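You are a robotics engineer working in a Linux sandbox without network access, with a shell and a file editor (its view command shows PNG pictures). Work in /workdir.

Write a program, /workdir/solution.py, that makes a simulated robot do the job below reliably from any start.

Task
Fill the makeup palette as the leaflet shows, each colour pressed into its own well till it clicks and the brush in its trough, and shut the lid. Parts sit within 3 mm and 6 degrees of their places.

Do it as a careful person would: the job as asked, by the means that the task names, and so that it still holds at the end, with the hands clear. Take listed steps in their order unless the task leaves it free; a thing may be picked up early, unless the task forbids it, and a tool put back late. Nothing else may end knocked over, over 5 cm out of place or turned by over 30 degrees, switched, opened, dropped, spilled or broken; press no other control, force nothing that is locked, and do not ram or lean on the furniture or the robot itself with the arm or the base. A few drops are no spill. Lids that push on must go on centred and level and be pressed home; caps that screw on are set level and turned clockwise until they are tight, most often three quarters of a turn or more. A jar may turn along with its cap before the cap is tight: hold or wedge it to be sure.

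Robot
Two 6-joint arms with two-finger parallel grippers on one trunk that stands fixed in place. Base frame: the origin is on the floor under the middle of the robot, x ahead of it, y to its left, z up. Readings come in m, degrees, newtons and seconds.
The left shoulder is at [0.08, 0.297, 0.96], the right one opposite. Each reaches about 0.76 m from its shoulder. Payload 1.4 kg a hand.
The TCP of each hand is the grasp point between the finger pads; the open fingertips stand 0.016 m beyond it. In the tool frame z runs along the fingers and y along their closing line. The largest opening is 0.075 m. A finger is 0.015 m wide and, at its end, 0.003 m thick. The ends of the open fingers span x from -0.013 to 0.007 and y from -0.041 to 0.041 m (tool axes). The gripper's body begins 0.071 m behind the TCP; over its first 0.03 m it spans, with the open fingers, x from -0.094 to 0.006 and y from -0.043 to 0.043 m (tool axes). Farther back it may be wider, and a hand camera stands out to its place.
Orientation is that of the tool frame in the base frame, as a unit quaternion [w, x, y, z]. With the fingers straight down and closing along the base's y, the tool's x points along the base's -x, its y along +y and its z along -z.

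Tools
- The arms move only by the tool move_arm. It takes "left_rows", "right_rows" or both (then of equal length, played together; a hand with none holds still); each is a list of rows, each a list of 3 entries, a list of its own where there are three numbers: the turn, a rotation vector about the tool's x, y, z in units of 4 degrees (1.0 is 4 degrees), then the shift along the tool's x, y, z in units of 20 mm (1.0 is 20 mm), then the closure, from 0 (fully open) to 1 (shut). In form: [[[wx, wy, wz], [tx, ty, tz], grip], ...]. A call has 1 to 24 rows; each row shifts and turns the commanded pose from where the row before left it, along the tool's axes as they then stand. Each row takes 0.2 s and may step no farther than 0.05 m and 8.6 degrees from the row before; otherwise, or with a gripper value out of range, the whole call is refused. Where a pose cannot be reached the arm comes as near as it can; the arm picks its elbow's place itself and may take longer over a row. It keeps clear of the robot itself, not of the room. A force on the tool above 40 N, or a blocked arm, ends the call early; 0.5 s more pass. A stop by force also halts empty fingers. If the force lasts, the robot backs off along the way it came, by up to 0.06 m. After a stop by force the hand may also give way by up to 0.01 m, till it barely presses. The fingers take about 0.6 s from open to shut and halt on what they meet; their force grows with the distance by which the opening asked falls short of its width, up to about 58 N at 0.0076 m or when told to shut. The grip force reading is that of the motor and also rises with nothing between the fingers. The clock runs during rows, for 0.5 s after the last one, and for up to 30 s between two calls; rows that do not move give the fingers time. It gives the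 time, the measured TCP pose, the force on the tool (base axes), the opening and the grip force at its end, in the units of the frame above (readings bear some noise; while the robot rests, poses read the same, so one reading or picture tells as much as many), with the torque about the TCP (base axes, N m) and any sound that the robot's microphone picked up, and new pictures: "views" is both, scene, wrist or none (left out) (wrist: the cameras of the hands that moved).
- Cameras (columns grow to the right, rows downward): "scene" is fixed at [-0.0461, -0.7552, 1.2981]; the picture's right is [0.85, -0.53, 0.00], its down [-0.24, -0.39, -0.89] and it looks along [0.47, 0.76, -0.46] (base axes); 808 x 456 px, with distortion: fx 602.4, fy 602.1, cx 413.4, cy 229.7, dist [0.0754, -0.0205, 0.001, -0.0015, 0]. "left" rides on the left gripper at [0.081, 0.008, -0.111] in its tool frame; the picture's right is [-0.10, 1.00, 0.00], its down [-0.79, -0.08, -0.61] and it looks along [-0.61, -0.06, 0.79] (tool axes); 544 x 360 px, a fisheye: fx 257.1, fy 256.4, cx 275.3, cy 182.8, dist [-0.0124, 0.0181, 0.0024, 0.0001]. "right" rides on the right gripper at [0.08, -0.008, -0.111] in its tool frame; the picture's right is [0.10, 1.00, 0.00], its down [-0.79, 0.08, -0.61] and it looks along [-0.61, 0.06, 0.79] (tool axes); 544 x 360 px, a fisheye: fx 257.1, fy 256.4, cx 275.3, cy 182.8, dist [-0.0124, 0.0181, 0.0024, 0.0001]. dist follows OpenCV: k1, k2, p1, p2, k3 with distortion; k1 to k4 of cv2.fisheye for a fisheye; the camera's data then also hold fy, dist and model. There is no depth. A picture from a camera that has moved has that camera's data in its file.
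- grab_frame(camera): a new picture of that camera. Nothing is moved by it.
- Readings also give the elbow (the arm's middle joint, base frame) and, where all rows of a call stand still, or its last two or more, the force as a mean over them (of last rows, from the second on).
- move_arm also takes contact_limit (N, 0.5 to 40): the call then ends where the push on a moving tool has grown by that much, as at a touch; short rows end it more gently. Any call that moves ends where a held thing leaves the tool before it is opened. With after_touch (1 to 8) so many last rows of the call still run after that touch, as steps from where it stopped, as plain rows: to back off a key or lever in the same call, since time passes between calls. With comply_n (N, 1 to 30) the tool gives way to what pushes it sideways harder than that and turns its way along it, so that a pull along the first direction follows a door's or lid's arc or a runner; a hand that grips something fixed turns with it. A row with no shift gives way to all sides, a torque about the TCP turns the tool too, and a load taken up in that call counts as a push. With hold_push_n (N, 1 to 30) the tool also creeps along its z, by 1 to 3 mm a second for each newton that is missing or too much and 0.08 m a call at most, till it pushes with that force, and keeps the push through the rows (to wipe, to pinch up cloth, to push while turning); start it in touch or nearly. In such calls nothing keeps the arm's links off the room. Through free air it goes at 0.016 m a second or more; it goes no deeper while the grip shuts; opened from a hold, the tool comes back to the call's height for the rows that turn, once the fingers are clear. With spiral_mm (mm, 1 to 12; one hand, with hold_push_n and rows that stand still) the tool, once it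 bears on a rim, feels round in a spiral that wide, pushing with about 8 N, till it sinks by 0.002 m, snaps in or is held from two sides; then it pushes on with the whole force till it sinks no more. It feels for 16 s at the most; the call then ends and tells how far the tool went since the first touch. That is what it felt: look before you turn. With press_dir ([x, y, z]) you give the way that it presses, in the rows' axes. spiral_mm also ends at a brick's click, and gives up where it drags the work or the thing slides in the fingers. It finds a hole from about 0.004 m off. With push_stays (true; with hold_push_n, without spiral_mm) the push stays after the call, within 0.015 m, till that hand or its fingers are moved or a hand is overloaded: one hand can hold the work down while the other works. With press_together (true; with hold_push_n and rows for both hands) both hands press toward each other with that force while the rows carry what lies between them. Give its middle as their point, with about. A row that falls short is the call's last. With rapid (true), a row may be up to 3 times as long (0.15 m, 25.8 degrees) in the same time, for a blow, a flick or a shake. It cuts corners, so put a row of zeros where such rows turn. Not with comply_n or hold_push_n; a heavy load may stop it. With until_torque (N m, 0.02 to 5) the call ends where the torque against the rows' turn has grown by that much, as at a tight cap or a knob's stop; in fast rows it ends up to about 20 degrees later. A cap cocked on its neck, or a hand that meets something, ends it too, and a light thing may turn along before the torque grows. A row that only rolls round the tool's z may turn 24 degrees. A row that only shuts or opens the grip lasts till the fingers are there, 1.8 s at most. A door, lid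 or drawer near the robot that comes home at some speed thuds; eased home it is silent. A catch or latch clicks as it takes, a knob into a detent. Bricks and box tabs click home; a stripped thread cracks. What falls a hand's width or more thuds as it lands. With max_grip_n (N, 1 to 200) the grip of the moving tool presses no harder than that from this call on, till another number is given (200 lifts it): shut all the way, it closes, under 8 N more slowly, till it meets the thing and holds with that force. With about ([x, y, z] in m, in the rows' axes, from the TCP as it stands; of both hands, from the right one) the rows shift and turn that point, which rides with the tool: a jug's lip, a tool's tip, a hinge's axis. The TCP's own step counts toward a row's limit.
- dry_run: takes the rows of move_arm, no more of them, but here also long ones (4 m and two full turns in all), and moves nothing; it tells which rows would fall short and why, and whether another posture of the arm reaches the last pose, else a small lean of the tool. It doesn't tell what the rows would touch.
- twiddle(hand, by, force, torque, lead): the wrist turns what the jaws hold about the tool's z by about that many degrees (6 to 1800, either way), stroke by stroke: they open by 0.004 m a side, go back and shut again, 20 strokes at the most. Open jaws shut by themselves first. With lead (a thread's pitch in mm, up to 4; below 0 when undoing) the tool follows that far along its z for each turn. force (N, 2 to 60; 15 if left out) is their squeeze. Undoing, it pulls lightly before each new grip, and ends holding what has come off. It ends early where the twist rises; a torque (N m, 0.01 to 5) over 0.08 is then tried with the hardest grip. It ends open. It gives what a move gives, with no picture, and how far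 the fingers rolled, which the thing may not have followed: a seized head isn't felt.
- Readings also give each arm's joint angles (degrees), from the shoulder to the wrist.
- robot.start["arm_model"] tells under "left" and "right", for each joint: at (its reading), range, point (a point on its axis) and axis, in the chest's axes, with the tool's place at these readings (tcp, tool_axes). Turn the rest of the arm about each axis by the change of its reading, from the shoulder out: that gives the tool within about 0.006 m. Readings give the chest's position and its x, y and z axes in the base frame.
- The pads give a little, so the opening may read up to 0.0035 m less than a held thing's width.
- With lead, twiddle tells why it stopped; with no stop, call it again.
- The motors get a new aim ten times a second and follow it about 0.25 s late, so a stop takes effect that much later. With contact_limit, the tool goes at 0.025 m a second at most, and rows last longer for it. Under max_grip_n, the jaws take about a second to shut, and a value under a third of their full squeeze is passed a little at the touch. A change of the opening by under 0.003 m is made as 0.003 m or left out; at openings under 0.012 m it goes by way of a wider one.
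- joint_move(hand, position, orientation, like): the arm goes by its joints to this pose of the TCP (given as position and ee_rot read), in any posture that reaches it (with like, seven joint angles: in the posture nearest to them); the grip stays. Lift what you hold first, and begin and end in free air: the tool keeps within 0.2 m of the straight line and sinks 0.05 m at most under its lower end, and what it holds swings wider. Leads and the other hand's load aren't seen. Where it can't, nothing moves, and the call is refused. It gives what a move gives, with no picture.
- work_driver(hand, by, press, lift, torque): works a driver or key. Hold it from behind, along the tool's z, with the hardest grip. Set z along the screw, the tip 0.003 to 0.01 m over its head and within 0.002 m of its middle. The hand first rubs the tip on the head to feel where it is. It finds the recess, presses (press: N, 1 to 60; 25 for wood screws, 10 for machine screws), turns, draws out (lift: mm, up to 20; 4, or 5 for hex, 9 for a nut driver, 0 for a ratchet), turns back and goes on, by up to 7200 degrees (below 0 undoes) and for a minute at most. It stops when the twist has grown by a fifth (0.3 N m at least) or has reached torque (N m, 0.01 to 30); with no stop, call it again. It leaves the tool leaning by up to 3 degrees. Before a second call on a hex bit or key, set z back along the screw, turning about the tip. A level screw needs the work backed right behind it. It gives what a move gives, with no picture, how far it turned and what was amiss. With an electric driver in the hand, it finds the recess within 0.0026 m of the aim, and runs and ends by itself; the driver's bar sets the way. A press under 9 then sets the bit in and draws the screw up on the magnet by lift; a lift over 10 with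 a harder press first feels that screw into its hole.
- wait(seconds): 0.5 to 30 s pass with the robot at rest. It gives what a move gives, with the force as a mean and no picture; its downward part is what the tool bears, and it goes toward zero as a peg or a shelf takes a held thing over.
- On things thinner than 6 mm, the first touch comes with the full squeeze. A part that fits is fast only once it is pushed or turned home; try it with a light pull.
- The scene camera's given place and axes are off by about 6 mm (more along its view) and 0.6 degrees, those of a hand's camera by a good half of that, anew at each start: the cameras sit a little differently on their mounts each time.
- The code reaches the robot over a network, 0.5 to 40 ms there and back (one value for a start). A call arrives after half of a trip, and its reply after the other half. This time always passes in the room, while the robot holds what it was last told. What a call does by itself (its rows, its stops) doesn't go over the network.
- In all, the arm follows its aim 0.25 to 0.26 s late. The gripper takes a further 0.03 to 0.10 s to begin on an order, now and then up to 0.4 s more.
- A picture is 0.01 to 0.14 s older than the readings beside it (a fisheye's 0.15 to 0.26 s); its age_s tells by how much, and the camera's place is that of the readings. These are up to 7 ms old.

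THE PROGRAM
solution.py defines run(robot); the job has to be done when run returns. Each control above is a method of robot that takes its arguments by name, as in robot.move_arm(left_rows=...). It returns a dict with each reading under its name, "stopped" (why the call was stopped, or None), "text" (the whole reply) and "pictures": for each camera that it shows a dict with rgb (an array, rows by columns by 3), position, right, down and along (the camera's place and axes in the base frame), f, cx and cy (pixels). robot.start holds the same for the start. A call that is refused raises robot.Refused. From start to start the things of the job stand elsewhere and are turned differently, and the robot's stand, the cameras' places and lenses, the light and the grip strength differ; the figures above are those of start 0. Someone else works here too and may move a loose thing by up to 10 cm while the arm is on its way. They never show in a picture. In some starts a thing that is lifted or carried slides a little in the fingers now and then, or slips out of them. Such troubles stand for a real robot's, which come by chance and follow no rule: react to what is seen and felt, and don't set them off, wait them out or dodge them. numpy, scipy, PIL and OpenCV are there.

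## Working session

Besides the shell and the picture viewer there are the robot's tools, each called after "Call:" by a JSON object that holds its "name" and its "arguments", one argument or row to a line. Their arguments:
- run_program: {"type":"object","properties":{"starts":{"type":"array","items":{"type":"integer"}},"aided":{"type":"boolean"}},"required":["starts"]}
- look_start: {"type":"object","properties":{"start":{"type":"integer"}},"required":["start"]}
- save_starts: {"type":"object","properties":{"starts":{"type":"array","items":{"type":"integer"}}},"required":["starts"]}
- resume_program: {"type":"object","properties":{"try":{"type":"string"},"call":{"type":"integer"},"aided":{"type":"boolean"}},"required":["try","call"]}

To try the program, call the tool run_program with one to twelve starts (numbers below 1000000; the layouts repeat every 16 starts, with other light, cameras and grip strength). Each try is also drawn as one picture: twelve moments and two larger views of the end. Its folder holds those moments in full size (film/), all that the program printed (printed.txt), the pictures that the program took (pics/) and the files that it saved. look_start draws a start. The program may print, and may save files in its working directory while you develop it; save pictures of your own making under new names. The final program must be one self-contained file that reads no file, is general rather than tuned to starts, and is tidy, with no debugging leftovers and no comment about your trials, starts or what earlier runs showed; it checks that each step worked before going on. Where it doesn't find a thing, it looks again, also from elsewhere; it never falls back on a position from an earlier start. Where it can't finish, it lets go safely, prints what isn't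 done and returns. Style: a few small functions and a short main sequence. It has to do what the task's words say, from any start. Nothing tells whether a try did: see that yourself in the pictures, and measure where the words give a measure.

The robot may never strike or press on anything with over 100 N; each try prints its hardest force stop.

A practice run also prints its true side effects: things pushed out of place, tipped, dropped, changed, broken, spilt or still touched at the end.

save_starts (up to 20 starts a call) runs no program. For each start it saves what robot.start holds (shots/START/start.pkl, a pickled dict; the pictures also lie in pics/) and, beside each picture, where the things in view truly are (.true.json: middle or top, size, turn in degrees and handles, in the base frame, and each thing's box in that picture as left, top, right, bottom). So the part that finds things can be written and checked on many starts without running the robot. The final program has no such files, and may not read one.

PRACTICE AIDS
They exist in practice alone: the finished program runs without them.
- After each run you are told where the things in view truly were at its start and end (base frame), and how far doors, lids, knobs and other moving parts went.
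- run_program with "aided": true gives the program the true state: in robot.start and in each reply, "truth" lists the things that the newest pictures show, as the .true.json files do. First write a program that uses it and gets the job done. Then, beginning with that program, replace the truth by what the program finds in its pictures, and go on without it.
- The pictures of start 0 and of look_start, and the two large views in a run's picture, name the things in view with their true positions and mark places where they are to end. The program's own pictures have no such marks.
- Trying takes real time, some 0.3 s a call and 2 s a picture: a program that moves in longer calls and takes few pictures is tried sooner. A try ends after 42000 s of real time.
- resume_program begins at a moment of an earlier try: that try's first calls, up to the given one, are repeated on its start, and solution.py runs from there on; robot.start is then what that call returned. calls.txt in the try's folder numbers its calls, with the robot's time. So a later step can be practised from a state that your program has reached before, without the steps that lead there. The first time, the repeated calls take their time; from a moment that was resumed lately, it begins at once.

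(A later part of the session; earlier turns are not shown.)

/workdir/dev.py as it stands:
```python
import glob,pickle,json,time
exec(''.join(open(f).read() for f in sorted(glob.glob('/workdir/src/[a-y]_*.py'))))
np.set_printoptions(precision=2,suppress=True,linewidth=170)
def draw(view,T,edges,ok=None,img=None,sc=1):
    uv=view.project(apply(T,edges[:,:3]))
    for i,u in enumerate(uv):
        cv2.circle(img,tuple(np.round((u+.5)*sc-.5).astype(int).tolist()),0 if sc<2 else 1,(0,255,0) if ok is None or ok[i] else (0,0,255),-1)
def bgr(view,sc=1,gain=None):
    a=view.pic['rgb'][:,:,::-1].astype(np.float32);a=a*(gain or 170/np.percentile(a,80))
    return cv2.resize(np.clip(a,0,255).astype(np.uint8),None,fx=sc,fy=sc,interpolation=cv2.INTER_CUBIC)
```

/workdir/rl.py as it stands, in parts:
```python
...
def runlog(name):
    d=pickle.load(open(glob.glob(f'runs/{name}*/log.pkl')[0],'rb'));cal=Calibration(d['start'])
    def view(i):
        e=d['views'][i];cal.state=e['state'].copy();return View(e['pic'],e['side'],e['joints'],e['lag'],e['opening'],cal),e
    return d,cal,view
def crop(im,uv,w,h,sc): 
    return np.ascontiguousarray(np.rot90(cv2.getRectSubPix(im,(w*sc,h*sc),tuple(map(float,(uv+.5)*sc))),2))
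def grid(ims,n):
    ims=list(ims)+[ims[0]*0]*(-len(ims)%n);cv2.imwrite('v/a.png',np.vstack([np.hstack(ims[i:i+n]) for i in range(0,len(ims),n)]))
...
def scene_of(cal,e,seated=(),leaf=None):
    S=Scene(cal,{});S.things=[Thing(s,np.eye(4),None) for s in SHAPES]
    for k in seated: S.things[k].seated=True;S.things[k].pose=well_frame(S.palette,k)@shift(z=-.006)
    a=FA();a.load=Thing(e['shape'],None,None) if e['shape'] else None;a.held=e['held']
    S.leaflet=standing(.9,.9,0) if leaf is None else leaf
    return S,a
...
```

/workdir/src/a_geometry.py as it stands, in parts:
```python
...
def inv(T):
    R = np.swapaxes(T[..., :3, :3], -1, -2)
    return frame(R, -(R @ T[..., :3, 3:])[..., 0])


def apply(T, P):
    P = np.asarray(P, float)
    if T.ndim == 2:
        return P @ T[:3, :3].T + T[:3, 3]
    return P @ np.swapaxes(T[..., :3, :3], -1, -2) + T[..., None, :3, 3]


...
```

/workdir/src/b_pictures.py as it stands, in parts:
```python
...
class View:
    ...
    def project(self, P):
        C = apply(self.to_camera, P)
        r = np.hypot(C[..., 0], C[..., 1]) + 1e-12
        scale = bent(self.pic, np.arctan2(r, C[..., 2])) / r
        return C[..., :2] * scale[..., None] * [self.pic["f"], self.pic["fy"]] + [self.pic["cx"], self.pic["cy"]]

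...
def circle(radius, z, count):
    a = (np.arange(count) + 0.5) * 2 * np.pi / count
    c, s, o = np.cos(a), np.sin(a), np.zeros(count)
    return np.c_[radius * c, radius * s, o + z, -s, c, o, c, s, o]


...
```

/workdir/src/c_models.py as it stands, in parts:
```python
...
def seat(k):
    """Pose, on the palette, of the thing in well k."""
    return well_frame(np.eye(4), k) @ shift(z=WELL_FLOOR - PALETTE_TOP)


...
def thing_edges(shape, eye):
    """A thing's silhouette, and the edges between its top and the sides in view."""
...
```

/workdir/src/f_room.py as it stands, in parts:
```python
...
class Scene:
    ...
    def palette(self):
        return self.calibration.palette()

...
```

```bash
cd /workdir; cat rl.py; cat src/z_dev.py; cat ed.py; cat sm.sh
```

```text
from dev import *
import sys
def runlog(name):
    d=pickle.load(open(glob.glob(f'runs/{name}*/log.pkl')[0],'rb'));cal=Calibration(d['start'])
    def view(i):
        e=d['views'][i];cal.state=e['state'].copy();return View(e['pic'],e['side'],e['joints'],e['lag'],e['opening'],cal),e
    return d,cal,view
def crop(im,uv,w,h,sc): 
    return np.ascontiguousarray(np.rot90(cv2.getRectSubPix(im,(w*sc,h*sc),tuple(map(float,(uv+.5)*sc))),2))
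def grid(ims,n):
    ims=list(ims)+[ims[0]*0]*(-len(ims)%n);cv2.imwrite('v/a.png',np.vstack([np.hstack(ims[i:i+n]) for i in range(0,len(ims),n)]))
class FA: pass
def scene_of(cal,e,seated=(),leaf=None):
    S=Scene(cal,{});S.things=[Thing(s,np.eye(4),None) for s in SHAPES]
    for k in seated: S.things[k].seated=True;S.things[k].pose=well_frame(S.palette,k)@shift(z=-.006)
    a=FA();a.load=Thing(e['shape'],None,None) if e['shape'] else None;a.held=e['held']
    S.leaflet=standing(.9,.9,0) if leaf is None else leaf
    return S,a
def up(im): return np.ascontiguousarray(np.rot90(im,2))
def calls(d,cal,side,a,b):
    """replay commanded poses; print cmd vs measured"""
    cmd=read_pose(d['start'],side);cal.state=[e for e in d['views'] if e['call']<=a+1][-1]['state']
    for i,e in enumerate(d['log'][:b]):
        o=e['o']
        if e['name']=='joint_move' and e['kw']['hand']==side: cmd=read_pose(d['log'][i-1]['o'],side)
        rows=e['kw'].get(side+'_rows',[])
        for w,t,g in rows: cmd=nudge(cmd,np.r_[np.array(t)*.02,np.array(w)*rad(4)])
        if o.get('stopped'): cmd=read_pose(o,side)
        if i>=a:
            q=inverse(side,read_pose(o,side));qc=inverse(side,cmd);T=cal.tool(side,q,np.tanh((qc-q)/.002))
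            print(i,len(rows),'p',T[:3,3]*1000,'cmd-meas',(cmd[:3,3]-read_pose(o,side)[:3,3])*1000,'dq',np.degrees(qc-q),'F',np.array(o[side+'_contact_force']),'op %.1f'%(o[side+'_opening']*1000))


# ======== dev harness
import pickle, time, traceback, functools
np.set_printoptions(precision=1, suppress=True, linewidth=200)
LOG, TRACE, DEV = [], [], dict(depth=0, t=0, truth=[])
def tr(*a):
    line = "%6.1f %3d " % (DEV["t"], len(LOG)) + " " * DEV["depth"] + " ".join(("%.2f" % x if isinstance(x, (float, np.floating)) else str(x)) for x in a)
    with open("trace.txt", "a") as f: f.write(line + "\n")
class Spy:
    def __init__(s, r): s.r, s.start, s.Refused = r, r.start, r.Refused
    def __getattr__(s, n):
        def call(**k):
            o = getattr(s.r, n)(**k); DEV["t"] = o.get("t", DEV["t"])
            if o.get("pictures") and "truth" in o: DEV["truth"] = o["truth"]
            LOG.append(dict(name=n, kw=k, o={a: b for a, b in o.items() if a not in ("text", "pictures")}))
            if o.get("stopped") or o.get("heard"): tr("**", o.get("stopped"), o.get("heard"))
            for key in o:
                if "out of reach" in key: tr("**", key, o[key])
            return o
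        return call
def pp(P): return "(%.3f,%.3f,%.0f)" % (P[0, 3], P[1, 3], np.degrees(heading(P)))
def true_near(p, names=("pan", "brush")):
    T = [t for t in DEV["truth"] if any(n in t["name"] for n in names) and "yaw" in t]
    return min(T, key=lambda t: np.linalg.norm(np.array(t["centre"]) - p)) if T else None
def true_palette():
    t = true_near(np.zeros(3), ("makeup",))
    return t and lying(*t["centre"][:2], rad(t["yaw"]))
def spy(owner, name, before=None, after=None):
    f = owner[name] if isinstance(owner, dict) else getattr(owner, name)
    @functools.wraps(f)
    def g(*a, **k):
        if before: tr(name, *before(*a, **k))
        DEV["depth"] += bool(before); t0 = time.process_time()
        try: r = f(*a, **k)
        finally: DEV["depth"] -= bool(before)
        if after: tr(name, "->", *after(r, *a, **k), *(["cpu %.0f" % (time.process_time() - t0)] if time.process_time() - t0 > 3 else []))
        return r
    if isinstance(owner, dict): owner[name] = g
    else: setattr(owner, name, g)
VIEWS = []
def saw(v, arm):
    VIEWS.append(dict(pic=v.pic, side=v.side, joints=v.joints, lag=v.lag, opening=v.opening, state=arm.calibration.state.copy(), call=len(LOG), held=arm.held if arm.load else None, shape=arm.load and arm.load.shape, truth=DEV["truth"], tool=v.tool))
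    return ["#%d" % (len(VIEWS) - 1), arm.side]
def load_err(r, view, arm):
    T = view.tool @ arm.held; c = apply(T, (0, 0, .0065)); t = true_near(c); P = true_palette(); S = DEV["scene"]
    h = between(inv(hold(0)), arm.held)
    out = [r, "x,y,z", apply(inv(arm.held), PAD) * 1000, "tilt", np.degrees(np.arccos(T[2, 2]))]
    if t and P is not None: out += ["err vs palette", (apply(inv(S.palette), c) - apply(inv(P), t["centre"])) * 1000, "true tilt", t["tilt"]]
    return out
def pal_err(r, view, scene, arm):
    P = true_palette(); return [r, "surprise", scene.calibration.surprise] + ([] if P is None else [between(P, scene.palette)[[0, 1, 5]] * [1000, 1000, 57.3]])
def tilt_of(T): return "yaw %.0f tilt %.0f" % (np.degrees(heading(T @ DOWN)), np.degrees(np.arcsin(-T[2, 0])) * -1)
G_ = globals()
spy(Arm, "look", None, saw)
spy(Arm, "settle", None, lambda r, *a, **k: [r * 1000])
spy(Arm, "touch", None, lambda r, arm, goal, *a, **k: [r * 1000, "err", (arm.pose[:3, 3] - goal[:3, 3]) * 1000, "F", arm.support])
spy(Arm, "feel", None, lambda r, arm, *a: [r, arm.calibration.surprise])
spy(Arm, "press", None, lambda r, arm, *a: [r, "max F", max(e["o"][arm.side + "_contact_force"][2] for e in LOG[-4:])])
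spy(G_, "route", None, lambda r, scene, arm, goal: [arm.side, len(r), goal[:3, 3] * 1000, tilt_of(goal)])
spy(G_, "check_load", None, load_err)
spy(G_, "check_palette", None, pal_err)
spy(G_, "notice", None, lambda r, view, scene, *a: [[scene.things.index(t) for t in r]])
spy(G_, "pick_up", lambda scene, arm, thing, way, tilt: [scene.things.index(thing), pp(thing.pose), way], lambda r, scene, arm, thing, *a: [arm.opening * 1000, apply(inv(arm.held), PAD) * 1000])
spy(G_, "put_down", lambda scene, arm, spot: [pp(spot)])
spy(G_, "set_in", lambda scene, arm, k: [k])
spy(G_, "ease_in", lambda arm, well, way: [way], lambda r, arm, well, way: [r, between(well, arm.pose @ arm.held) * [1000, 1000, 1000, 57, 57, 57], "F", arm.support])
spy(G_, "press_home", lambda scene, k: [k])
spy(G_, "lies_in_well", None, lambda r, *a: [r])
spy(G_, "notice_on_palette", None, lambda r, v, s, t: [r, pp(t.pose), true_near(t.pose[:3, 3])])
spy(G_, "rescue", lambda s, t: [s.things.index(t)])
spy(G_, "drag", lambda scene, arm, palettes, rib: [arm.side, pp(palettes[0]), pp(palettes[-1])], lambda r, scene, *a: [pp(scene.palette)])
spy(G_, "pinch", None, lambda r, arm: [arm.opening * 1000, apply(arm.pose, TIP) * 1000])
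spy(G_, "shut_lid", lambda scene: [])
spy(G_, "look_at", lambda *a, **k: [])
spy(G_, "tour", lambda *a, **k: [])
spy(G_, "find_things", lambda *a, **k: [], lambda r, *a: [pp(t.pose) for t in r])
spy(G_, "plan_drag", None, lambda r, *a: [r and (pp(r[0][-1]), r[1], r[3])])
spy(G_, "plan_relay", None, lambda r, *a: [r[0]])
spy(G_, "fill", lambda scene, k, carry: [k, carry[0], carry[1], np.degrees(TILTS[carry[4]])])
spy(G_, "refit", None, lambda r, *a: [r is not None])
_print = print
def print(*a): tr("!!", *a)
spy(G_, "survey", lambda scene: DEV.update(scene=scene) or [])
_run = run
def run(robot):
    try: _run(Spy(robot))
    except Exception: tr(traceback.format_exc()); _print(traceback.format_exc()[-600:])
    finally:
        pickle.dump(dict(start=robot.start, log=LOG, views=VIEWS), open("log.pkl", "wb")); S = DEV["scene"]
        _print("END t", DEV["t"], "calls", len(LOG), "empty", S.empty, "lid", S.lid)
def sub(f,*pairs):
    f='/workdir/src/'+f+'.py';s=open(f).read()
    for a,b in pairs:
        assert s.count(a)==1,(f,a,s.count(a))
        s=s.replace(a,b)
    open(f,'w').write(s)
def cut(f,a,b,new):
    f='/workdir/src/'+f+'.py';s=open(f).read();i=s.index(a);j=s.index(b,i) if b else len(s);open(f,'w').write(s[:i]+new+s[j:])
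#!/bin/bash
# usage: sm.sh RUN : one-line summary per start + troubles
for d in /workdir/runs/$1*; do echo "== $(basename $d) $(grep END $d/printed.txt) drags $(grep -c ' drag [lr]' $d/trace.txt) puts $(grep -c 'put_down' $d/trace.txt) ease $(grep -c 'ease_in -> True' $d/trace.txt)/$(grep -c 'ease_in ->' $d/trace.txt)"; grep -E '!!|Error' $d/trace.txt | cut -c1-${2:-110} | head -${3:-12}; done
```

```bash
cd /workdir; cat src/a_geometry.py src/b_pictures.py src/c_models.py
```

```text
"""Fill a makeup palette as its leaflet shows, then shut the lid."""
import itertools

import cv2
import numpy as np
from scipy.optimize import linear_sum_assignment
from scipy.sparse.csgraph import dijkstra
from scipy.spatial.transform import Rotation

rad = np.radians

# ---------------------------------------------------------------- frames

def turn(v):
    return Rotation.from_rotvec(v).as_matrix()


def rotvec(R):
    return Rotation.from_matrix(R).as_rotvec()


def frame(R=np.eye(3), p=(0, 0, 0)):
    """4x4 pose; stacks of rotations or positions give a stack of poses."""
    R, p = np.asarray(R, float), np.asarray(p, float)
    T = np.zeros(np.broadcast_shapes(R.shape[:-2], p.shape[:-1]) + (4, 4))
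    T[..., :3, :3], T[..., :3, 3], T[..., 3, 3] = R, p, 1
    return T


def shift(x=0.0, y=0.0, z=0.0):
    return frame(p=(x, y, z))


def spin(axis, angle):
    """Pose(s) turned about the x, y or z axis (0, 1, 2)."""
    angle = np.asarray(angle, float)
    T = np.tile(np.eye(4), angle.shape + (1, 1))
    i, j = (axis + 1) % 3, (axis + 2) % 3
    T[..., i, i] = T[..., j, j] = np.cos(angle)
    T[..., j, i], T[..., i, j] = np.sin(angle), -np.sin(angle)
    return T


def inv(T):
    R = np.swapaxes(T[..., :3, :3], -1, -2)
    return frame(R, -(R @ T[..., :3, 3:])[..., 0])


def apply(T, P):
    P = np.asarray(P, float)
    if T.ndim == 2:
        return P @ T[:3, :3].T + T[:3, 3]
    return P @ np.swapaxes(T[..., :3, :3], -1, -2) + T[..., None, :3, 3]


def nudge(T, d):
    return T @ frame(turn(d[3:]), d[:3])


def between(A, B):
    """Shift and turn from pose A to pose B, in A's axes."""
    D = inv(A) @ B
    return np.r_[D[:3, 3], rotvec(D[:3, :3])]


def blend(A, B, f):
    d = between(A, B)
    return nudge(A, f * d)


def unit(v):
    return v / (np.linalg.norm(v, axis=-1, keepdims=True) + 1e-12)


def wrap(angle, period=2 * np.pi):
    return (angle + period / 2) % period - period / 2


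def heading(T):
    return np.arctan2(T[..., 1, 0], T[..., 0, 0])


def gap(A, B):
    """Distance between two poses as seen from above."""
    return np.linalg.norm(A[..., :2, 3] - B[..., :2, 3], axis=-1)


TABLE = 0.74
DOWN = np.diag([-1.0, 1, -1, 1])


def lying(x, y, yaw, z=TABLE):
    return shift(x, y, z) @ spin(2, yaw)


def levelled(T, z=TABLE):
    return lying(T[0, 3], T[1, 3], heading(T), z)


def pointing(yaw, tilt):
    """Tool axes with the fingers down, leaning by tilt toward the heading yaw."""
    return spin(2, yaw) @ spin(1, -np.asarray(tilt)) @ DOWN


# ---------------------------------------------------------------- the arms' kinematics

SIDES = ("left", "right")
SHOULDER = {"left": np.array([0.06, 0.3, 0.96]), "right": np.array([0.06, -0.3, 0.96])}
JOINT_AXES = (2, 1, 1, 1, 0, 2)
JOINT_STEPS = np.array([[0, 0, 0], [0.02, 0, 0], [0, 0, 0.264], [0.245, 0, 0.06], [0, 0, -0.074], [0, 0, 0]])
WRIST_TO_TOOL = shift(-0.044, 0, -0.1663) @ DOWN
JOINT_LOW, JOINT_HIGH = rad([-100, -80, -63, -172, -78, -112]), rad([100, 112, 80, -4, 78, 112])


def links(side, q):
    """Frames of the six joints and of the tool."""
    T, out = frame(p=SHOULDER[side]), []
    for j, (axis, step) in enumerate(zip(JOINT_AXES, JOINT_STEPS)):
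        T = T @ frame(p=step) @ spin(axis, q[..., j])
        out.append(T)
    return out + [T @ WRIST_TO_TOOL]


def sweeps(joints, point):
    """Velocity of a point of the hand for each joint's turn."""
    return np.stack([np.cross(T[..., :3, axis], point - T[..., :3, 3]) for T, axis in zip(joints, JOINT_AXES)], -2)


def forward(side, q):
    return links(side, q)[-1]


def inverse(side, T):
    """Joint angles for the tool pose(s); out of reach, the elbow comes out straight."""
    W = T @ inv(WRIST_TO_TOOL)
    w = W[..., :3, 3] - SHOULDER[side]
    swing = np.arctan2(w[..., 1], w[..., 0])
    R = spin(2, -swing) @ W
    pitch = np.arctan2(R[..., 0, 2], R[..., 2, 2])
    r = np.hypot(w[..., 0], w[..., 1]) + 0.074 * np.sin(pitch) - 0.02
    h = w[..., 2] + 0.074 * np.cos(pitch)
    upper, fore = 0.264, np.hypot(0.245, 0.06)
    bend = np.arccos(np.clip((r * r + h * h - upper ** 2 - fore ** 2) / (2 * upper * fore), -1, 1))
    lift = np.arctan2(r, h) - np.arctan2(fore * np.sin(bend), upper + fore * np.cos(bend))
    elbow = bend - np.arctan2(0.245, 0.06)
    return np.stack([swing, lift, elbow, pitch - lift - elbow, -np.arcsin(np.clip(R[..., 1, 2], -1, 1)),
                     np.arctan2(R[..., 1, 0], R[..., 1, 1])], -1)


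def joint_room(q):
    """Angle left to the nearest end of a joint's range; below 0 the pose is out of reach."""
    return np.minimum(q - JOINT_LOW, JOINT_HIGH - q).min(-1)


def read_pose(reply, side):
    w, x, y, z = reply[side + "_ee_rot"]
    return frame(Rotation.from_quat([x, y, z, w]).as_matrix(), reply[side + "_position"])


# ---------------------------------------------------------------- pictures

def camera_pose(pic):
    axes = np.array([pic["right"], pic["down"], pic["along"]], float).T
    return frame(Rotation.from_matrix(axes).as_matrix(), pic["position"])


def finger_corners(opening):
    """Corners of each of the two fingers in the tool frame."""
    slices = ((0.016, (-0.002, 0.007), 0.003), (-0.01, (-0.022, 0.007), 0.011), (-0.061, (-0.092, 0.007), 0.025))
    one = np.array([[x, opening / 2 + y, z] for z, xs, thick in slices for x in xs for y in (0, thick)])
    return one, one * [1, -1, 1]


def bent(pic, angle):
    """Distance from the middle of a fisheye's picture, in focal lengths, of a ray at this angle."""
    return angle * np.polyval(np.r_[pic["dist"][::-1], 1], angle ** 2)


def pixel_rays(pic):
    v, u = np.indices(pic["rgb"].shape[:2])
    flat = np.stack([(u - pic["cx"]) / pic["f"], (v - pic["cy"]) / pic["fy"]], -1)
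    angles = np.linspace(0, 1.5, 50)
    angle = np.interp(np.linalg.norm(flat, axis=-1, keepdims=True), bent(pic, angles), angles)
    return np.concatenate([unit(flat) * np.sin(angle), np.cos(angle)], -1).astype(np.float32)


def blocked(eye, rays, boxes, reach=np.inf):
    """Which rays from the eye meet one of the boxes within reach times their length."""
    hit = np.zeros(rays.shape[:-1], bool)
    for T, half in boxes:
        start, way = (eye - T[:3, 3]) @ T[:3, :3], 1 / (rays @ T[:3, :3] + 1e-12)
        enter, leave = (-start * way - half * np.abs(way)).max(-1), (-start * way + half * np.abs(way)).min(-1)
        hit |= (enter < leave) & (leave > 0) & (enter < reach)
    return hit


class View:
    """A hand camera's picture, with the poses of camera and tool in the base frame."""

    def __init__(self, pic, side, joints, lag, opening, calibration):
        self.pic, self.side, self.joints, self.lag, self.opening = pic, side, joints, lag, opening
        self.rgb = cv2.GaussianBlur(pic["rgb"].astype(np.float32), (0, 0), 0.7)
        self.grey = self.rgb.max(2)
        self.rays = pixel_rays(pic)
        self.lens = self.rays[..., 2] > np.cos(1.02)
        self.place(calibration)

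    def place(self, calibration):
        self.tool = calibration.tool(self.side, self.joints, self.lag)
        self.camera = self.tool @ calibration.mount(self.side)
        self.to_camera, self.eye = inv(self.camera), self.camera[:3, 3]
        body = list(itertools.product((0.008, -0.09), (-0.046, 0.046), (-0.06, -0.13)))
        parts = [apply(self.tool, P) for P in (*finger_corners(self.opening), body)]
        self.open = self.lens & ~self.cover(parts, 4)

    def project(self, P):
        C = apply(self.to_camera, P)
        r = np.hypot(C[..., 0], C[..., 1]) + 1e-12
        scale = bent(self.pic, np.arctan2(r, C[..., 2])) / r
        return C[..., :2] * scale[..., None] * [self.pic["f"], self.pic["fy"]] + [self.pic["cx"], self.pic["cy"]]

    def clear_of(self, boxes):
        """Mask of the pixels that show neither the hand nor any of the boxes."""
        return self.open & ~blocked(self.eye, self.rays @ self.camera[:3, :3].T, boxes)

    def cover(self, bodies, margin=0):
        """Mask of the pixels that convex bodies, given by their corners, take up."""
        mask = np.zeros(self.grey.shape, np.uint8)
        for P in bodies:
            hull = cv2.convexHull(np.clip(self.project(P), -2000, 2000).astype(np.float32))
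            cv2.fillConvexPoly(mask, np.round(hull).astype(np.int32), 1)
        return cv2.dilate(mask, cv2.getStructuringElement(cv2.MORPH_ELLIPSE, (2 * margin + 1,) * 2)) > 0


def sample(image, uv):
    flat = uv.reshape(-1, 2).astype(np.float32)
    grid = np.pad(flat, ((0, -len(flat) % 512), (0, 0))).reshape(-1, 512, 2)
    values = cv2.remap(image, grid, None, cv2.INTER_LINEAR, borderMode=cv2.BORDER_REPLICATE)
    return values.reshape((-1,) + image.shape[2:])[:len(flat)].reshape(uv.shape[:-1] + image.shape[2:])


def within(mask, uv):
    u, v = np.round(uv[..., 0]).astype(int), np.round(uv[..., 1]).astype(int)
    h, w = mask.shape
    return (u > 1) & (u < w - 2) & (v > 1) & (v < h - 2) & mask[v.clip(0, h - 1), u.clip(0, w - 1)]


def edge(a, b, outward, count):
    """Rows of (point, direction, outward normal) along a straight edge."""
    a, b = np.array(a, float), np.array(b, float)
    P = a + ((np.arange(count) + 0.5) / count)[:, None] * (b - a)
    return np.hstack([P, np.tile(unit(b - a), (count, 1)), np.tile(outward, (count, 1))])


def rectangle(hx, hy, z, nx, ny, trim=0.0015):
    return np.vstack([edge((s * hx, trim - hy, z), (s * hx, hy - trim, z), (s, 0, 0), ny) for s in (1, -1)] +
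                     [edge((trim - hx, s * hy, z), (hx - trim, s * hy, z), (0, s, 0), nx) for s in (1, -1)])


def circle(radius, z, count):
    a = (np.arange(count) + 0.5) * 2 * np.pi / count
    c, s, o = np.cos(a), np.sin(a), np.zeros(count)
    return np.c_[radius * c, radius * s, o + z, -s, c, o, c, s, o]


def facing(edges, eye):
    return ((eye - edges[:, :3]) * edges[:, 6:9]).sum(1) > 0


def edges_in_picture(view, T, edges):
    """Pixels, outward normals and tangents of a model's edges at the pose T."""
    uv, along, out = (view.project(apply(T, edges[:, :3] + 1e-4 * d)) for d in (0, edges[:, 3:6], edges[:, 6:9]))
    tangent = unit(along - uv)
    normal = tangent[..., ::-1] * [1, -1]
    return uv, normal * np.sign(((out - uv) * normal).sum(-1, keepdims=True)), tangent


def nearest_steps(image, uv, normal, tangent, reach):
    """Offset and contrast of the clearest step near each pixel: to lighter in a grey image, any in a colour one."""
    s = np.arange(-reach - 1, reach + 1.01, 0.5)
    line = uv[:, None] + s[None, :, None] * normal[:, None]
    profile = sum(sample(image, line + k * tangent[:, None]) for k in (-1.2, 0, 1.2)) / 3
    step = (profile[:, 2:] - profile[:, :-2]) / (profile.mean(1, keepdims=True) + 12)
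    step = np.sqrt((step ** 2).mean(2)) if image.ndim == 3 else step
    peak = (step[:, 1:-1] >= step[:, :-2]) & (step[:, 1:-1] > step[:, 2:])
    score = np.where(peak, step[:, 1:-1], 0) * np.exp(-0.5 * (s[2:-2] / reach) ** 2)
    i = score.argmax(1) + 1
    a, b, c = (step[np.arange(len(i)), i + k] for k in (-1, 0, 1))
    offset = s[i + 1] + 0.25 * np.clip((a - c) / np.minimum(a - 2 * b + c, -1e-6), -1, 1)
    return offset, np.where(score.max(1) > 0, b, 0)


class Fit:
    """Pose of an edge model in a view. model(eye, reach) gives its edges; spread is the doubt about the start."""

    def __init__(self, view, image, mask, model, start, spread, reaches):
        prior = np.diag((0.5 / np.asarray(spread)) ** 2)
        self.view, self.pose = view, start
        for reach in reaches:
            edges = model(apply(inv(self.pose), view.eye), reach)
            uv, normal, tangent = edges_in_picture(view, self.pose, edges)
            seen = within(mask, uv)
            offset, contrast = nearest_steps(image, uv, normal, tangent, reach)
            found, trust = uv + offset[:, None] * normal, seen * np.clip(contrast / 0.04, 0, 1) ** 2
            for k in range(3):
                poses = self.pose @ SMALL_MOVES
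                pixels = view.project(apply(poses, edges[:, :3]))
                miss = ((found - pixels[0]) * normal).sum(1)
                J = ((pixels[1:] - pixels[0]) * normal).sum(2) / 1e-5
                weighted = J * trust / (1 + (miss * (1.5 + k) / reach) ** 2)
                self.information = weighted @ J.T
                pull = weighted @ miss - prior @ between(start, self.pose)
                self.pose = nudge(self.pose, np.linalg.solve(self.information + prior, pull))
        self.edges, self.seen, self.in_camera = edges, seen, view.to_camera @ self.pose
        self.matched = seen & (trust > 0.25) & (np.abs(miss) < 1)
        self.quality = self.matched.sum() / max(seen.sum(), 1)
        self.merit = np.sqrt(contrast[self.matched].clip(0, 0.15)).sum() / max(seen.sum(), 1)


SMALL_MOVES = np.array([np.eye(4)] + [nudge(np.eye(4), 1e-5 * d) for d in np.eye(6)])

# ---------------------------------------------------------------- shapes of the things
# Each thing's frame lies in the middle of its underside. The palette's x runs toward the trough, its y toward the hinge.

PALETTE_HALF, PALETTE_TOP, WELL_FLOOR = (0.12, 0.072), 0.012, 0.006
HINGE, LID_LENGTH, LID_THICKNESS, LID_OPEN = (0.075, 0.012), 0.15, 0.02, rad(118)
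WELLS = [(-0.092 + 0.046 * column, y) for y in (0.044, 0.0, -0.0447) for column in range(4)] + [(0.094, -0.001)]
HALF = {"square": (0.014, 0.014), "round": (0.015, 0.015), "brush": (0.055, 0.0065)}
HEIGHT, PAN_RIM, HANDLE = 0.013, 0.012, 0.077
SHAPES = ["square"] * 8 + ["round"] * 4 + ["brush"]
LEAFLET_HALF, LEAFLET_SLOPE = (0.21, 0.15), rad(60.5)
LEAFLET_FOOT = np.array([[x, -LEAFLET_HALF[1], 0] for x in (-LEAFLET_HALF[0], LEAFLET_HALF[0])])


def standing(x, y, yaw):
    """Frame in the middle of a leaflet's face, from the place of its lower edge."""
    return lying(x, y, yaw) @ spin(0, LEAFLET_SLOPE) @ shift(y=LEAFLET_HALF[1])


def well_frame(palette, k):
    """Frame in the middle of a well's rim, with x toward the hinge."""
    return palette @ shift(*WELLS[k], PALETTE_TOP) @ spin(2, np.pi / 2)


def box_corners(hx, hy, low, high):
    return np.array(list(itertools.product((-hx, hx), (-hy, hy), (low, high))))


def corners(shape):
    if shape == "round":
        return np.vstack([circle(HALF[shape][0], z, 12)[:, :3] for z in (0, HEIGHT)])
    return box_corners(*HALF[shape], 0, HEIGHT)


def well_rim(k):
    rim = {"square": rectangle(0.01464, 0.01464, PALETTE_TOP, 6, 6), "round": circle(0.0163, PALETTE_TOP, 24),
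           "brush": rectangle(0.0074, 0.0568, PALETTE_TOP, 2, 20)}[SHAPES[k]]
    rim[:, :2] += WELLS[k]
    return rim


RIMS = [well_rim(k) for k in range(len(WELLS))]
BRISTLES = np.vstack([edge((0.036, s * 0.0053, 0.0065), (0.05, s * 0.0048, 0.0065), (0, s, 0), 4) for s in (1, -1)] +
                     [edge((0.0555, -0.001, 0.0065), (0.0555, 0.001, 0.0065), (1, 0, 0), 2)])


def seat(k):
    """Pose, on the palette, of the thing in well k."""
    return well_frame(np.eye(4), k) @ shift(z=WELL_FLOOR - PALETTE_TOP)


def palette_edges(eye, empty, inner):
    """The outline but for its hinge side; with inner also the empty wells' rims and the far edges of the pans."""
    outline = rectangle(0.1192, 0.0715, PALETTE_TOP, 46, 28, 0.003)
    outline[facing(outline, eye), 2] = 0
    parts, full = [outline[outline[:, 7] < 0.5]] + [RIMS[k] for k in empty if inner], np.setdiff1d(range(12), empty)
    for k in full[:12 * inner]:
        top = rectangle(0.0138, 0.0138, 0, 4, 4) if SHAPES[k] == "square" else circle(0.0148, 0, 16)
        top[:, :3] += (*WELLS[k], WELL_FLOOR + PAN_RIM)
        parts.append(top[~facing(top, eye)] * np.repeat([1, 1, -1], 3))
    edges = np.vstack(parts)
    pans = [(seat(k) @ shift(z=HEIGHT / 2), np.array([0.0135, 0.0135, 0.0055])) for k in full]
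    return edges[~blocked(eye, edges[:, :3] - eye, pans, 0.97)]


def thing_edges(shape, eye):
    """A thing's silhouette, and the edges between its top and the sides in view."""
    (hx, hy), middle = np.subtract(HALF[shape], 0.0002), np.zeros(9)
    height = HEIGHT if shape == "brush" else PAN_RIM
    if shape == "brush":
        hx, middle[0] = HANDLE / 2, HANDLE / 2 - hx
    counts, eye = (16, 3) if shape == "brush" else (8, 8), eye - middle[:3]
    top, foot = (circle(hx, z, 32) if shape == "round" else rectangle(hx, hy, z, *counts) for z in (height, 0))
    parts = [top, foot[facing(foot, eye)]]
    for sx, sy in itertools.product((-1, 1), repeat=2):
        if shape != "round" and (sx * eye[0] > hx) != (sy * eye[1] > hy):
            parts.append(edge((sx * hx, sy * hy, 0.003), (sx * hx, sy * hy, height - 0.002), (sx, sy, 0), 2))
    return np.vstack([part + middle for part in parts] + [BRISTLES] * (shape == "brush"))


def finger_edges(opening):
    """The fingers' outline as their own camera sees it, in the tool frame."""
    w = opening / 2
    return np.vstack([part for s in (1, -1) for part in (
        edge((0.007, s * (w + 0.002), 0.013), (0.007, s * (w + 0.0055), -0.006), (0, s, 0), 12),
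        edge((0.007, s * (w + 0.0117), -0.025), (0.007, s * (w + 0.0221), -0.05), (0, s, 0), 12),
        edge((-0.0097, s * w, 0.012), (-0.0317, s * w, -0.02), (0, -s, 0), 14),
        edge((0.007, s * (w + 0.0005), 0.013), (0.007, s * (w + 0.002), 0.013), (0, 0, 1), 2))])
```

```bash
cd /workdir; cat src/e_arm.py src/k_travel.py
```

```text
# ---------------------------------------------------------------- moving an arm

FRICTION = rad([0.28, 0.78, 0.5, 0.45, 0.47, 0.39])
STIFFNESS = np.array([80, 80, 80, 18, 15, 10])
TIP = np.array([0.003, 0, 0.016])
UP = np.array([0.0, 0, 1])
MAX_OPENING = 0.075


def give(side, q, force):
    """How far each joint has to be told to go beyond q for the fingertips to push with this force."""
    *joints, tool = links(side, q)
    return sweeps(joints, (tool @ frame(p=TIP))[..., :3, 3]) @ force / STIFFNESS


class Trouble(Exception):
    """A step did not go as it should."""


class Arm:
    def __init__(self, robot, side, calibration):
        self.robot, self.side, self.calibration = robot, side, calibration
        self.reply, self.closure, self.heard = robot.start, 0.0, ""
        self.command, self.adrift = read_pose(robot.start, side), False
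        self.load, self.held, self.outlook = None, None, None

    @property
    def joints(self):
        return inverse(self.side, read_pose(self.reply, self.side))

    @property
    def lag(self):
        return np.tanh((inverse(self.side, self.command) - self.joints) / 0.002)

    @property
    def pose(self):
        return self.calibration.tool(self.side, self.joints, self.lag)

    @property
    def opening(self):
        return self.reply[self.side + "_opening"]

    @property
    def support(self):
        return self.reply[self.side + "_contact_force"][2]

    @property
    def fingertips(self):
        return np.array([[x, s * self.opening / 2, TIP[2]] for x in (-0.001, 0.007) for s in (1, -1)])

    def play(self, joint_path, step=0.04, rest=0, **options):
        """Command the joint angles of the path one after the other, in rows of at most step metres."""
        rows = []
        for q in joint_path:
            goal = forward(self.side, q.clip(JOINT_LOW + 0.01, JOINT_HIGH - 0.01))
            d = between(self.command, goal)
            count = int(max(np.linalg.norm(d[:3]) / step, np.linalg.norm(d[3:]) / rad(8))) + 1
            for left in range(count, 0, -1):
                d = between(self.command, goal) / left
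                rows.append([(d[3:] / rad(4)).tolist(), (d[:3] / 0.02).tolist(), self.closure])
                self.command = nudge(self.command, d)
        rows += [[[0, 0, 0], [0, 0, 0], self.closure]] * rest
        for first in range(0, len(rows), 24):
            self.reply = self.robot.move_arm(**{self.side + "_rows": rows[first:first + 24]}, **options)
            self.heard += self.reply.get("heard", "")
            cut = self.reply["stopped"] or next((key for key in self.reply if "out of reach" in key), None)
            if cut:
                self.command, self.adrift = read_pose(self.reply, self.side), True
                raise Trouble(cut)

    def follow(self, poses, forces=(0, 0, 0), **options):
        """Go through the poses, each joint led by its friction and by its give under the forces at the fingertips."""
        path, before = [], self.joints
        for T, force in zip(poses, np.broadcast_to(forces, (len(poses), 3))):
            q = self.calibration.joints(self.side, T)
            path.append(q + give(self.side, q, force) + FRICTION * np.tanh((q - before) / rad(0.15)))
            before = q
        self.play(path, **options)

    def slide(self, goal, step=0.02, force=(0, 0, 0), **options):
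        """Go straight to the goal, while the force builds up."""
        start = self.pose
        d = between(start, goal)
        count = int(max(np.linalg.norm(d[:3]) / step, np.linalg.norm(d[3:]) / rad(6))) + 1
        parts = np.arange(1, count + 1) / count
        self.follow([nudge(start, f * d) for f in parts], np.outer(parts, force), **options)

    def lift(self, height):
        self.slide(shift(z=height) @ self.pose, 0.01)

    def settle(self, goal, slack, tries):
        """Go to the goal, aiming past it after falling short and short of it after overshooting; gives the miss."""
        lead, miss = np.zeros(3), goal[:3, 3] - self.pose[:3, 3]
        for _ in range(tries):
            self.slide(frame(p=lead) @ goal, 0.008)
            before, miss = miss, goal[:3, 3] - self.pose[:3, 3]
            if (np.abs(miss) < slack).all():
                break
            lead = np.where(before * miss > 0, lead.clip(*np.sort([0 * miss, 9 * miss], 0)) + 0.4 * miss, -0.3 * miss)
        return miss

    def touch(self, goal, beyond=True):
        """Sink to the goal, or beyond it, till something bears the tool; gives how far below the goal it aimed."""
        self.slide(shift(z=0.008) @ goal, 0.008)
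        free = min(self.support, 3.5)
        for below in np.arange(0.001, 0.035, 0.003):
            before = self.pose[2, 3]
            self.slide(shift(z=-below) @ goal, 0.004)
            height = self.pose[2, 3]
            borne = self.support > free + 1.6 + np.clip(700 * (height - goal[2, 3] - 0.004), 0, 3)
            if (borne and (before - height < 0.0012 or self.support > 7)) if beyond else (borne or height < goal[2, 3]):
                return below
        raise Trouble("felt nothing")

    def press(self, sound, most=29):
        """Push down harder and harder till the sound is heard or the fingers slip, and ease off."""
        here = self.pose
        for force in range(8, 41, 4):
            self.follow([here] * 2, np.outer([2 - force, -force], UP))
            slipped = np.linalg.norm(apply(self.pose, TIP) - apply(here, TIP)) > 0.017
            if sound in self.heard or self.support > most or slipped:
                break
        self.follow([here] * 3, np.outer([-force / 2, -force / 5, 0], UP))
        return sound in self.heard

    def feel(self, points, height):
        return self.calibration.feel(self.side, self.joints, self.lag, points, height)

    def grip(self, opening, **options):
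        self.closure = float(np.clip(1 - opening / MAX_OPENING, 0, 1))
        self.play([], rest=1, **options)

    def release(self, height=0.025):
        """Open just enough and draw the fingers up; spread wide in the wells, they would take the palette along."""
        if self.opening > 0.004:
            self.grip(self.opening + 0.012)
        self.lift(height)

    def find_command(self):
        """After a stop, set the commanded pose anew; the hand has to be in free air."""
        if self.adrift:
            self.command, self.adrift = read_pose(self.reply, self.side), False
            x, y, z, w = Rotation.from_matrix(self.command[:3, :3]).as_quat()
            self.reply = self.robot.joint_move(hand=self.side, position=self.command[:3, 3].tolist(),
                                               orientation=[w, x, y, z])

    def look(self):
        self.play([], rest=1, views="wrist")
        view = View(self.reply["pictures"][self.side], self.side, self.joints, self.lag, self.opening, self.calibration)
        if self.closure == 0:
            self.outlook = view
        return view


# ---------------------------------------------------------------- getting about

def headroom(scene, arm, q):
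    """Angle left to the joints' ends, and distance of arm and load from all else, in each posture."""
    poses, boxes = forward(arm.side, q), scene.obstacles(arm.side, scene.palette) + [TABLE_TOP]
    room, free = margins(scene, arm.side, poses, arm.opening, boxes)
    if arm.load:
        S = thing_spheres(arm.load.shape)
        free = np.minimum(free, clearance(apply(poses @ arm.held, S[:, :3]), S[:, 3], boxes) + 0.005)
    return room, free


def leg_costs(scene, arm, starts, ends, least):
    """Cost of moving the joints straight from each start to its end, coming no nearer to anything than least."""
    counts = (np.abs(ends - starts) @ [0.5, 0.45, 0.35, 0.25, 0.25, 0.12] / 0.02).astype(int) + 1
    leg = np.repeat(np.arange(len(counts)), counts)
    part = np.concatenate([(np.arange(n) + 0.5) / n for n in counts])[:, None]
    room, free = headroom(scene, arm, starts[leg] * (1 - part) + ends[leg] * part)
    costs = 1 + 8 * np.clip(1 - free / 0.03, 0, 1.5) ** 2 + (room < rad(7)) + BARRED * (free < least)
    return np.bincount(leg, costs), counts


BARRED = 1000


def route(scene, arm, goal):
    """Joint angles of the stations on a clear way to the goal."""
    ends = inverse(arm.side, np.array([arm.pose, goal]))
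    least = min(0.006, headroom(scene, arm, ends)[1].min() - 0.002)
    cost, length = leg_costs(scene, arm, ends[:1], ends[1:], least)
    if cost < length + 5:
        return ends
    stations = [PARKED[arm.side]]
    for T in (arm.pose, goal):
        inward = unit((SHOULDER[arm.side] - T[:3, 3]) * [1, 1, 0])
        stations += [frame(p=h * (UP + k * inward)) @ T for h in (0.025, 0.06, 0.12, 0.18) for k in (0, 0.7)]
        stations += [backed(T, 0.04), T @ shift(z=-0.06)]
    stations = inverse(arm.side, np.array(stations))
    for count in (14, 60):
        more = np.vstack([stations, ends.mean(0) + scene.rng.normal(0, 0.3, (count, 6)) * [1, 1, 1, 1, 0.3, 1]])
        nodes = np.vstack([ends, more[headroom(scene, arm, more)[1] > max(least, 0)]])
        a, b = np.triu_indices(len(nodes), 1)
        costs = np.zeros((len(nodes),) * 2)
        costs[a, b] = leg_costs(scene, arm, nodes[a], nodes[b], least)[0] + 3
        total, previous = dijkstra(costs, directed=False, indices=1, return_predecessors=True)
        if total[0] < BARRED:
            way = [0]
            while way[-1] != 1:
                way.append(previous[way[-1]])
            return nodes[way]
    raise Trouble("no clear way")


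def travel(scene, arm, goal):
    stations, poses = route(scene, arm, goal), []
    for a, b in zip(stations, stations[1:]):
        d = between(*forward(arm.side, np.array([a, b])))
        count = int(max(np.linalg.norm(d[:3]) / 0.03, np.linalg.norm(d[3:]) / rad(7), np.abs(b - a).max() / rad(7))) + 1
        poses += list(forward(arm.side, a + np.r_[np.arange(1, count + 1) - 0.3, count][:, None] / count * (b - a)))
    arm.follow(poses)


def park(scene, arm):
    if np.linalg.norm(between(arm.pose, PARKED[arm.side]) * [1, 1, 1, 0.1, 0.1, 0.1]) > 0.03:
        travel(scene, arm, PARKED[arm.side])


def take_arm(scene, side):
    """The arm of this side, with the other one out of its way."""
    park(scene, scene.arms[SIDES[side == "left"]])
    return scene.arms[side]


# ---------------------------------------------------------------- looking about

SURVEY = ((0.25, 0.27, 0, -6), (0.44, 0.27, 0, 12), (0.44, 0.25, -50, 15), (0.42, 0.08, -25, 12), (0.26, 0.06, -20, -3))


def look(scene, arm):
    view = arm.look()
    if arm.opening > 0.02:
        see_fingers(view, scene.calibration)
    return view


def tour(scene):
    """Views of the whole table from high above it."""
    views = []
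    for side, mirror in zip(SIDES, (1, -1)):
        arm = take_arm(scene, side)
        arm.grip(MAX_OPENING)
        for x, y, yaw, tilt in SURVEY:
            x, y = (x, y) + scene.rng.uniform(-0.01, 0.01, 2)
            travel(scene, arm, shift(x, mirror * y, 0.98) @ pointing(rad(mirror * yaw), rad(tilt)))
            views.append(look(scene, arm))
    return views


def look_at(scene, points, weights=1, nearest=0.27):
    """A view from a place, picked from many at random, that shows the points as well as may be."""
    best = (-np.inf,)
    screens = [*lid_bars(scene.palette, scene.lid), leaflet_box(scene.leaflet), palette_box(scene.palette), ROBOT_BASE[0]]
    for side, arm in scene.arms.items():
        places = points[scene.rng.integers(len(points), size=300)] * [1, 1, 0] + \
            scene.rng.uniform((-0.22, -0.15, 0.86), (0.08, 0.15, 1.0), (300, 3))
        toward = np.arctan2(*(places - SHOULDER[side]).T[1::-1])
        poses = frame(p=places) @ pointing(toward + scene.rng.uniform(-1.4, 1.4, 300), scene.rng.uniform(-0.3, 0.8, 300))
        room = cv2.erode(np.pad(arm.outlook.open[1:-1, 1:-1], 1).astype(np.uint8), np.ones((21, 21))) > 0
        costs = strain(scene, side, poses, MAX_OPENING, scene.obstacles(side, scene.palette))
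        for T, cost in zip(poses[costs < 0.3], costs[costs < 0.3]):
            eye = (T @ scene.calibration.mount(side))[:3, 3]
            shown = within(room, arm.outlook.project(apply(arm.outlook.tool @ inv(T), points)))
            shown = shown * ~blocked(eye, points - eye, screens, 0.93) * (1 - 0.6 * behind_lid(scene, eye, points))
            score = np.sum(weights * shown / np.maximum(np.linalg.norm(points - eye, axis=1), nearest))
            best = max(best, (score * (1 - cost) * scene.rng.uniform(0.9, 1), side, T), key=lambda plan: plan[0])
    if best[0] <= 0:
        raise Trouble("no place to look from")
    arm = take_arm(scene, best[1])
    arm.grip(MAX_OPENING)
    travel(scene, arm, best[2])
    view = look(scene, arm)
    check_palette(view, scene, arm)
    return view


def patch(pose, radius):
    """Points of the table around a pose."""
    return apply(levelled(pose), np.vstack([circle(r, HEIGHT, 8)[:, :3] for r in (radius / 2, radius)]))


def unseen(scene, views):
    """Points of the table near the palette, weighted by how poorly the views have shown them."""
    points = patch(scene.palette, 0)[0] + [(x, y, 0) for x, y in itertools.product(np.arange(-0.39, 0.4, 0.025), repeat=2)]
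    points = points[(points[:, 0] > 0.19) & (points[:, 0] < 0.76) & (np.abs(points[:, 1]) < 0.46)]
    rims = (points[:, None] + circle(0.016, 0, 4)[:, :3])
    shown = sum(within(table_mask(view, scene), view.project(rims)).all(1) / ((points - view.eye) ** 2).sum(1) *
                (1 - 0.6 * behind_lid(scene, view.eye, points)) for view in views)
    free = clearance(points[:, None], np.zeros(1), [palette_box(scene.palette), leaflet_box(scene.leaflet)]) > 0.015
    free &= apply(inv(scene.leaflet), points)[:, 2] > 0
    return points[free], np.exp(-shown[free] / 4)


def find_palette(scene):
    for _ in range(3):
        views = tour(scene)
        if locate_palette(views, scene.calibration, scene.empty):
            scene.palette_lost = False
            return views
    raise Trouble("palette not found")


def find_colours(scene, views):
    """The colour for each well, read from the leaflet."""
    for _ in range(5):
        scene.leaflet = locate_leaflet(views)
        if scene.leaflet is None:
            views += tour(scene)
            continue
        best = sorted((one for view in views for one in read_leaflet(view, scene)), key=lambda one: -one[0])[:3]
        if len(best) == 3 and best[1][0] > 1.1:
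            return np.median([colours for _, colours in best], 0)
        views.append(look_at(scene, apply(scene.leaflet @ shift(z=0.02), np.vstack(PRINTED_PANS[list(LEGIBLE)]))))
    raise Trouble("leaflet not read")


def find_things(scene, views, colours):
    """Look closer, and from other sides, till there is a thing for each well."""
    sighted = [thing for view in views for thing in sightings(view, scene)]
    for more in range(12):
        things = merge(sighted)
        found = assign([thing for thing in things if thing.weight > (0.8 if more < 6 else 0.3)], colours)
        if found:
            return found
        points, weights = unseen(scene, views)
        for thing in things:
            weights[np.linalg.norm(points - thing.pose[:3, 3], axis=1) < 0.03] += thing.weight * (thing.weight < 0.8) * 3
        views.append(look_at(scene, points[weights > 0.2], weights[weights > 0.2]))
        sighted += sightings(views[-1], scene)
    raise Trouble("pans or brush not found")


def survey(scene):
    for arm in scene.arms.values():
        arm.slide(PARKED[arm.side], 0.04)
    views = find_palette(scene)
    colours = find_colours(scene, views)
    scene.table_hue = {side: table_hue([view for view in views if view.side == side], scene) for side in SIDES}
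    scene.things = find_things(scene, views, colours)
    scene.map_ground()


def search(scene, pose):
    """Views around a place, then of the whole table, then of what these have not shown."""
    views = []
    for radius in (0.08, 0.12, 0.12, 0.2, 0.2):
        views.append(look_at(scene, patch(pose, radius)))
        yield views[-1]
    views += tour(scene)
    yield from views[5:]
    for _ in range(5):
        views.append(look_at(scene, *unseen(scene, views)))
        yield views[-1]


def find_again(scene, thing):
    for view in search(scene, thing.pose):
        if thing in notice(view, scene) or thing.fallen is not None and notice_on_palette(view, scene, thing):
            return
    raise Trouble("a thing is not to be found")
```

```bash
cd /workdir; grep -n "fill 12" -A75 runs/034_start223/trace.txt | cut -c1-190 | tail -90
```

```text
536:1007.0 704 fill 12 0.61 left 26.00
537-1007.0 704  route -> right 2 [ 240. -300. 1000.] yaw 0 tilt 0
538-1009.7 705  pick_up 12 (0.392,-0.177,-30) 0
539-1010.6 706   route -> left 3 [ 381.8 -171.7  813.9] yaw -30 tilt -26
540-1016.1 708   look -> #66 left
541-1016.1 708   check_palette -> False surprise 1.53
542-1016.1 708   notice -> [12]
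543-1016.1 708   refit -> True
544-1019.1 709   settle -> [ 1.2  1.5 -0.1]
545-1022.4 712   touch -> 4.00 err [-0.6 -2.   0.9] F 2.60
546-1022.4 712   feel -> True 0.54
547-1023.1 713   look -> #67 left
548-1023.1 713   refit -> True
549-1024.3 714   settle -> [ 3.3  0.4 -0.6]
550-1027.2 716  pick_up -> 11.80 [-2.7  0.  13.6]
551-1027.2 716  set_in 12
552-1027.2 716   route -> left 4 [348.5 132.1 811.6] yaw -117 tilt -26
553-1034.8 719   look -> #68 left
554-1034.8 719   check_load -> True x,y,z [-2.1 -0.1 14.5] tilt 0.48
555-1034.8 719   check_palette -> True surprise 4.66
556-1038.2 722   touch -> 4.00 err [ 1.1 -0.3  0.2] F 5.90
557-1038.2 722   ease_in (-1, -1)
558-1040.5 724    settle -> [ 0.  -0.6 -0.1]
559-1042.1 726    touch -> 1.00 err [ 2.3  0.8 -1.7] F 4.50
560-1045.8 728   ease_in -> True [-3.7 -0.2 -3.3  0.5  0.2  0.9] F 3.20
561-1048.3 731 press_home 12
562-1050.0 732  route -> left 2 [342.8 122.4 795.2] yaw -92 tilt -12
563-1052.8 734  settle -> [-0.1  0.   0.7]
564-1055.6 737  touch -> 4.00 err [-0.3  0.4  3.1] F 9.70
565-1057.6 739  press -> False max F 9.70
566-1059.0 740  look_at
567-1060.2 741   route -> left 2 [369.3 115.8 889. ] yaw -21 tilt -0
568-1063.8 743   look -> #69 left
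569-1063.8 743   check_palette -> True surprise 2.48
570-1063.8 743  lies_in_well -> False
571-1063.8 743  look_at
572-1064.9 744   route -> left 2 [346.  135.8 862.2] yaw -72 tilt -12
573-1067.9 746   look -> #70 left
574-1067.9 746   check_palette -> True surprise 1.25
575-1067.9 746  lies_in_well -> True
576-1067.9 746 shut_lid
577-1071.8 747  route -> left 3 [248.6 -41.1 903.4] yaw -31 tilt -12
578-1077.1 749  settle -> [0.8 1.1 2.5]
579-1085.0 753  route -> left 3 [449.9 134.  826.2] yaw -23 tilt -12
580-1088.4 755  settle -> [-0.8  2.3 -0.1]
581-1091.1 757  touch -> 1.00 err [-1.4 -0.7 12.7] F 8.50
582-1098.8 765  press -> False max F 29.10
583-1100.7 767  route -> left 2 [449.9 134.  826.2] yaw -23 tilt -12
584-1102.5 769  settle -> [-0.   1.3  0.7]
585-1106.7 772  touch -> 4.00 err [-1.  -0.6 12.6] F 9.60
586-1115.3 781  press -> False max F 31.60
587-1116.4 782  look_at
588-1117.6 783   route -> left 2 [303.3 102.  881.6] yaw 40 tilt -14
589-1121.4 785   look -> #71 left
590-1121.4 785   check_palette -> True surprise 0.44
591-1121.4 785 !! Trouble: the lid has not clicked
592-1121.4 785 shut_lid
593-1125.0 786  route -> left 3 [249.7 -41.8 903.4] yaw -31 tilt -12
594-1130.4 788  settle -> [1.1 0.2 0.8]
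595-1138.3 792  route -> left 3 [450.9 133.3 826.2] yaw -23 tilt -12
596-1141.7 794  settle -> [0.4 1.1 0.7]
597-1145.9 797  touch -> 4.00 err [-2.4 -1.4 12.4] F 8.90
598-1154.7 806  press -> False max F 32.60
599-1156.7 808  route -> left 2 [450.9 133.3 826.2] yaw -23 tilt -12
600-1158.5 810  settle -> [ 0.3  1.9 -2.6]
601-1162.8 813  touch -> 4.00 err [-1.1 -0.8 12.4] F 8.60
602-1170.6 821  press -> False max F 29.10
603-1171.9 822  look_at
604-1173.1 823   route -> left 2 [329.2 172.7 883.7] yaw -34 tilt -14
605-1175.5 825   look -> #72 left
606-1175.5 825   check_palette -> True surprise 4.34
607-1175.5 825 !! Trouble: the lid has not clicked
608-1175.5 825 shut_lid
609-1179.3 826  route -> left 3 [248.  -40.8 903.4] yaw -31 tilt -12
610-1184.3 828  settle -> [1.5 0.8 1.2]
611-1192.2 832  route -> left 3 [450.2 133.1 826.2] yaw -23 tilt -12
```

```bash
cd /workdir; export OMP_NUM_THREADS=1 OPENBLAS_NUM_THREADS=1; cat > /tmp/a.py <<'E'
from rl import *
d,cal,view=runlog('034_start223')
ims=[]
for i in (68,69,70,71):
    v,e=view(i);S,a=scene_of(cal,e)
    im=cv2.resize(cv2.cvtColor(v.pic['rgb'],cv2.COLOR_RGB2BGR),None,fx=3,fy=3,interpolation=cv2.INTER_CUBIC)
    place=S.palette@seat(12)
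    ed=thing_edges('brush',apply(inv(place),v.eye));ed=ed[ed[:,2]>0.01]
    for p in v.project(apply(place,ed[:,:3])): cv2.circle(im,tuple(((p+.5)*3).astype(int)),1,(0,255,0),-1)
    ims.append(crop(im,v.project(apply(place,(0,0,.013))),230,170,3))
grid(ims,2)
E
cp /tmp/a.py ta.py; python ta.py
```

```text
(no output)
```

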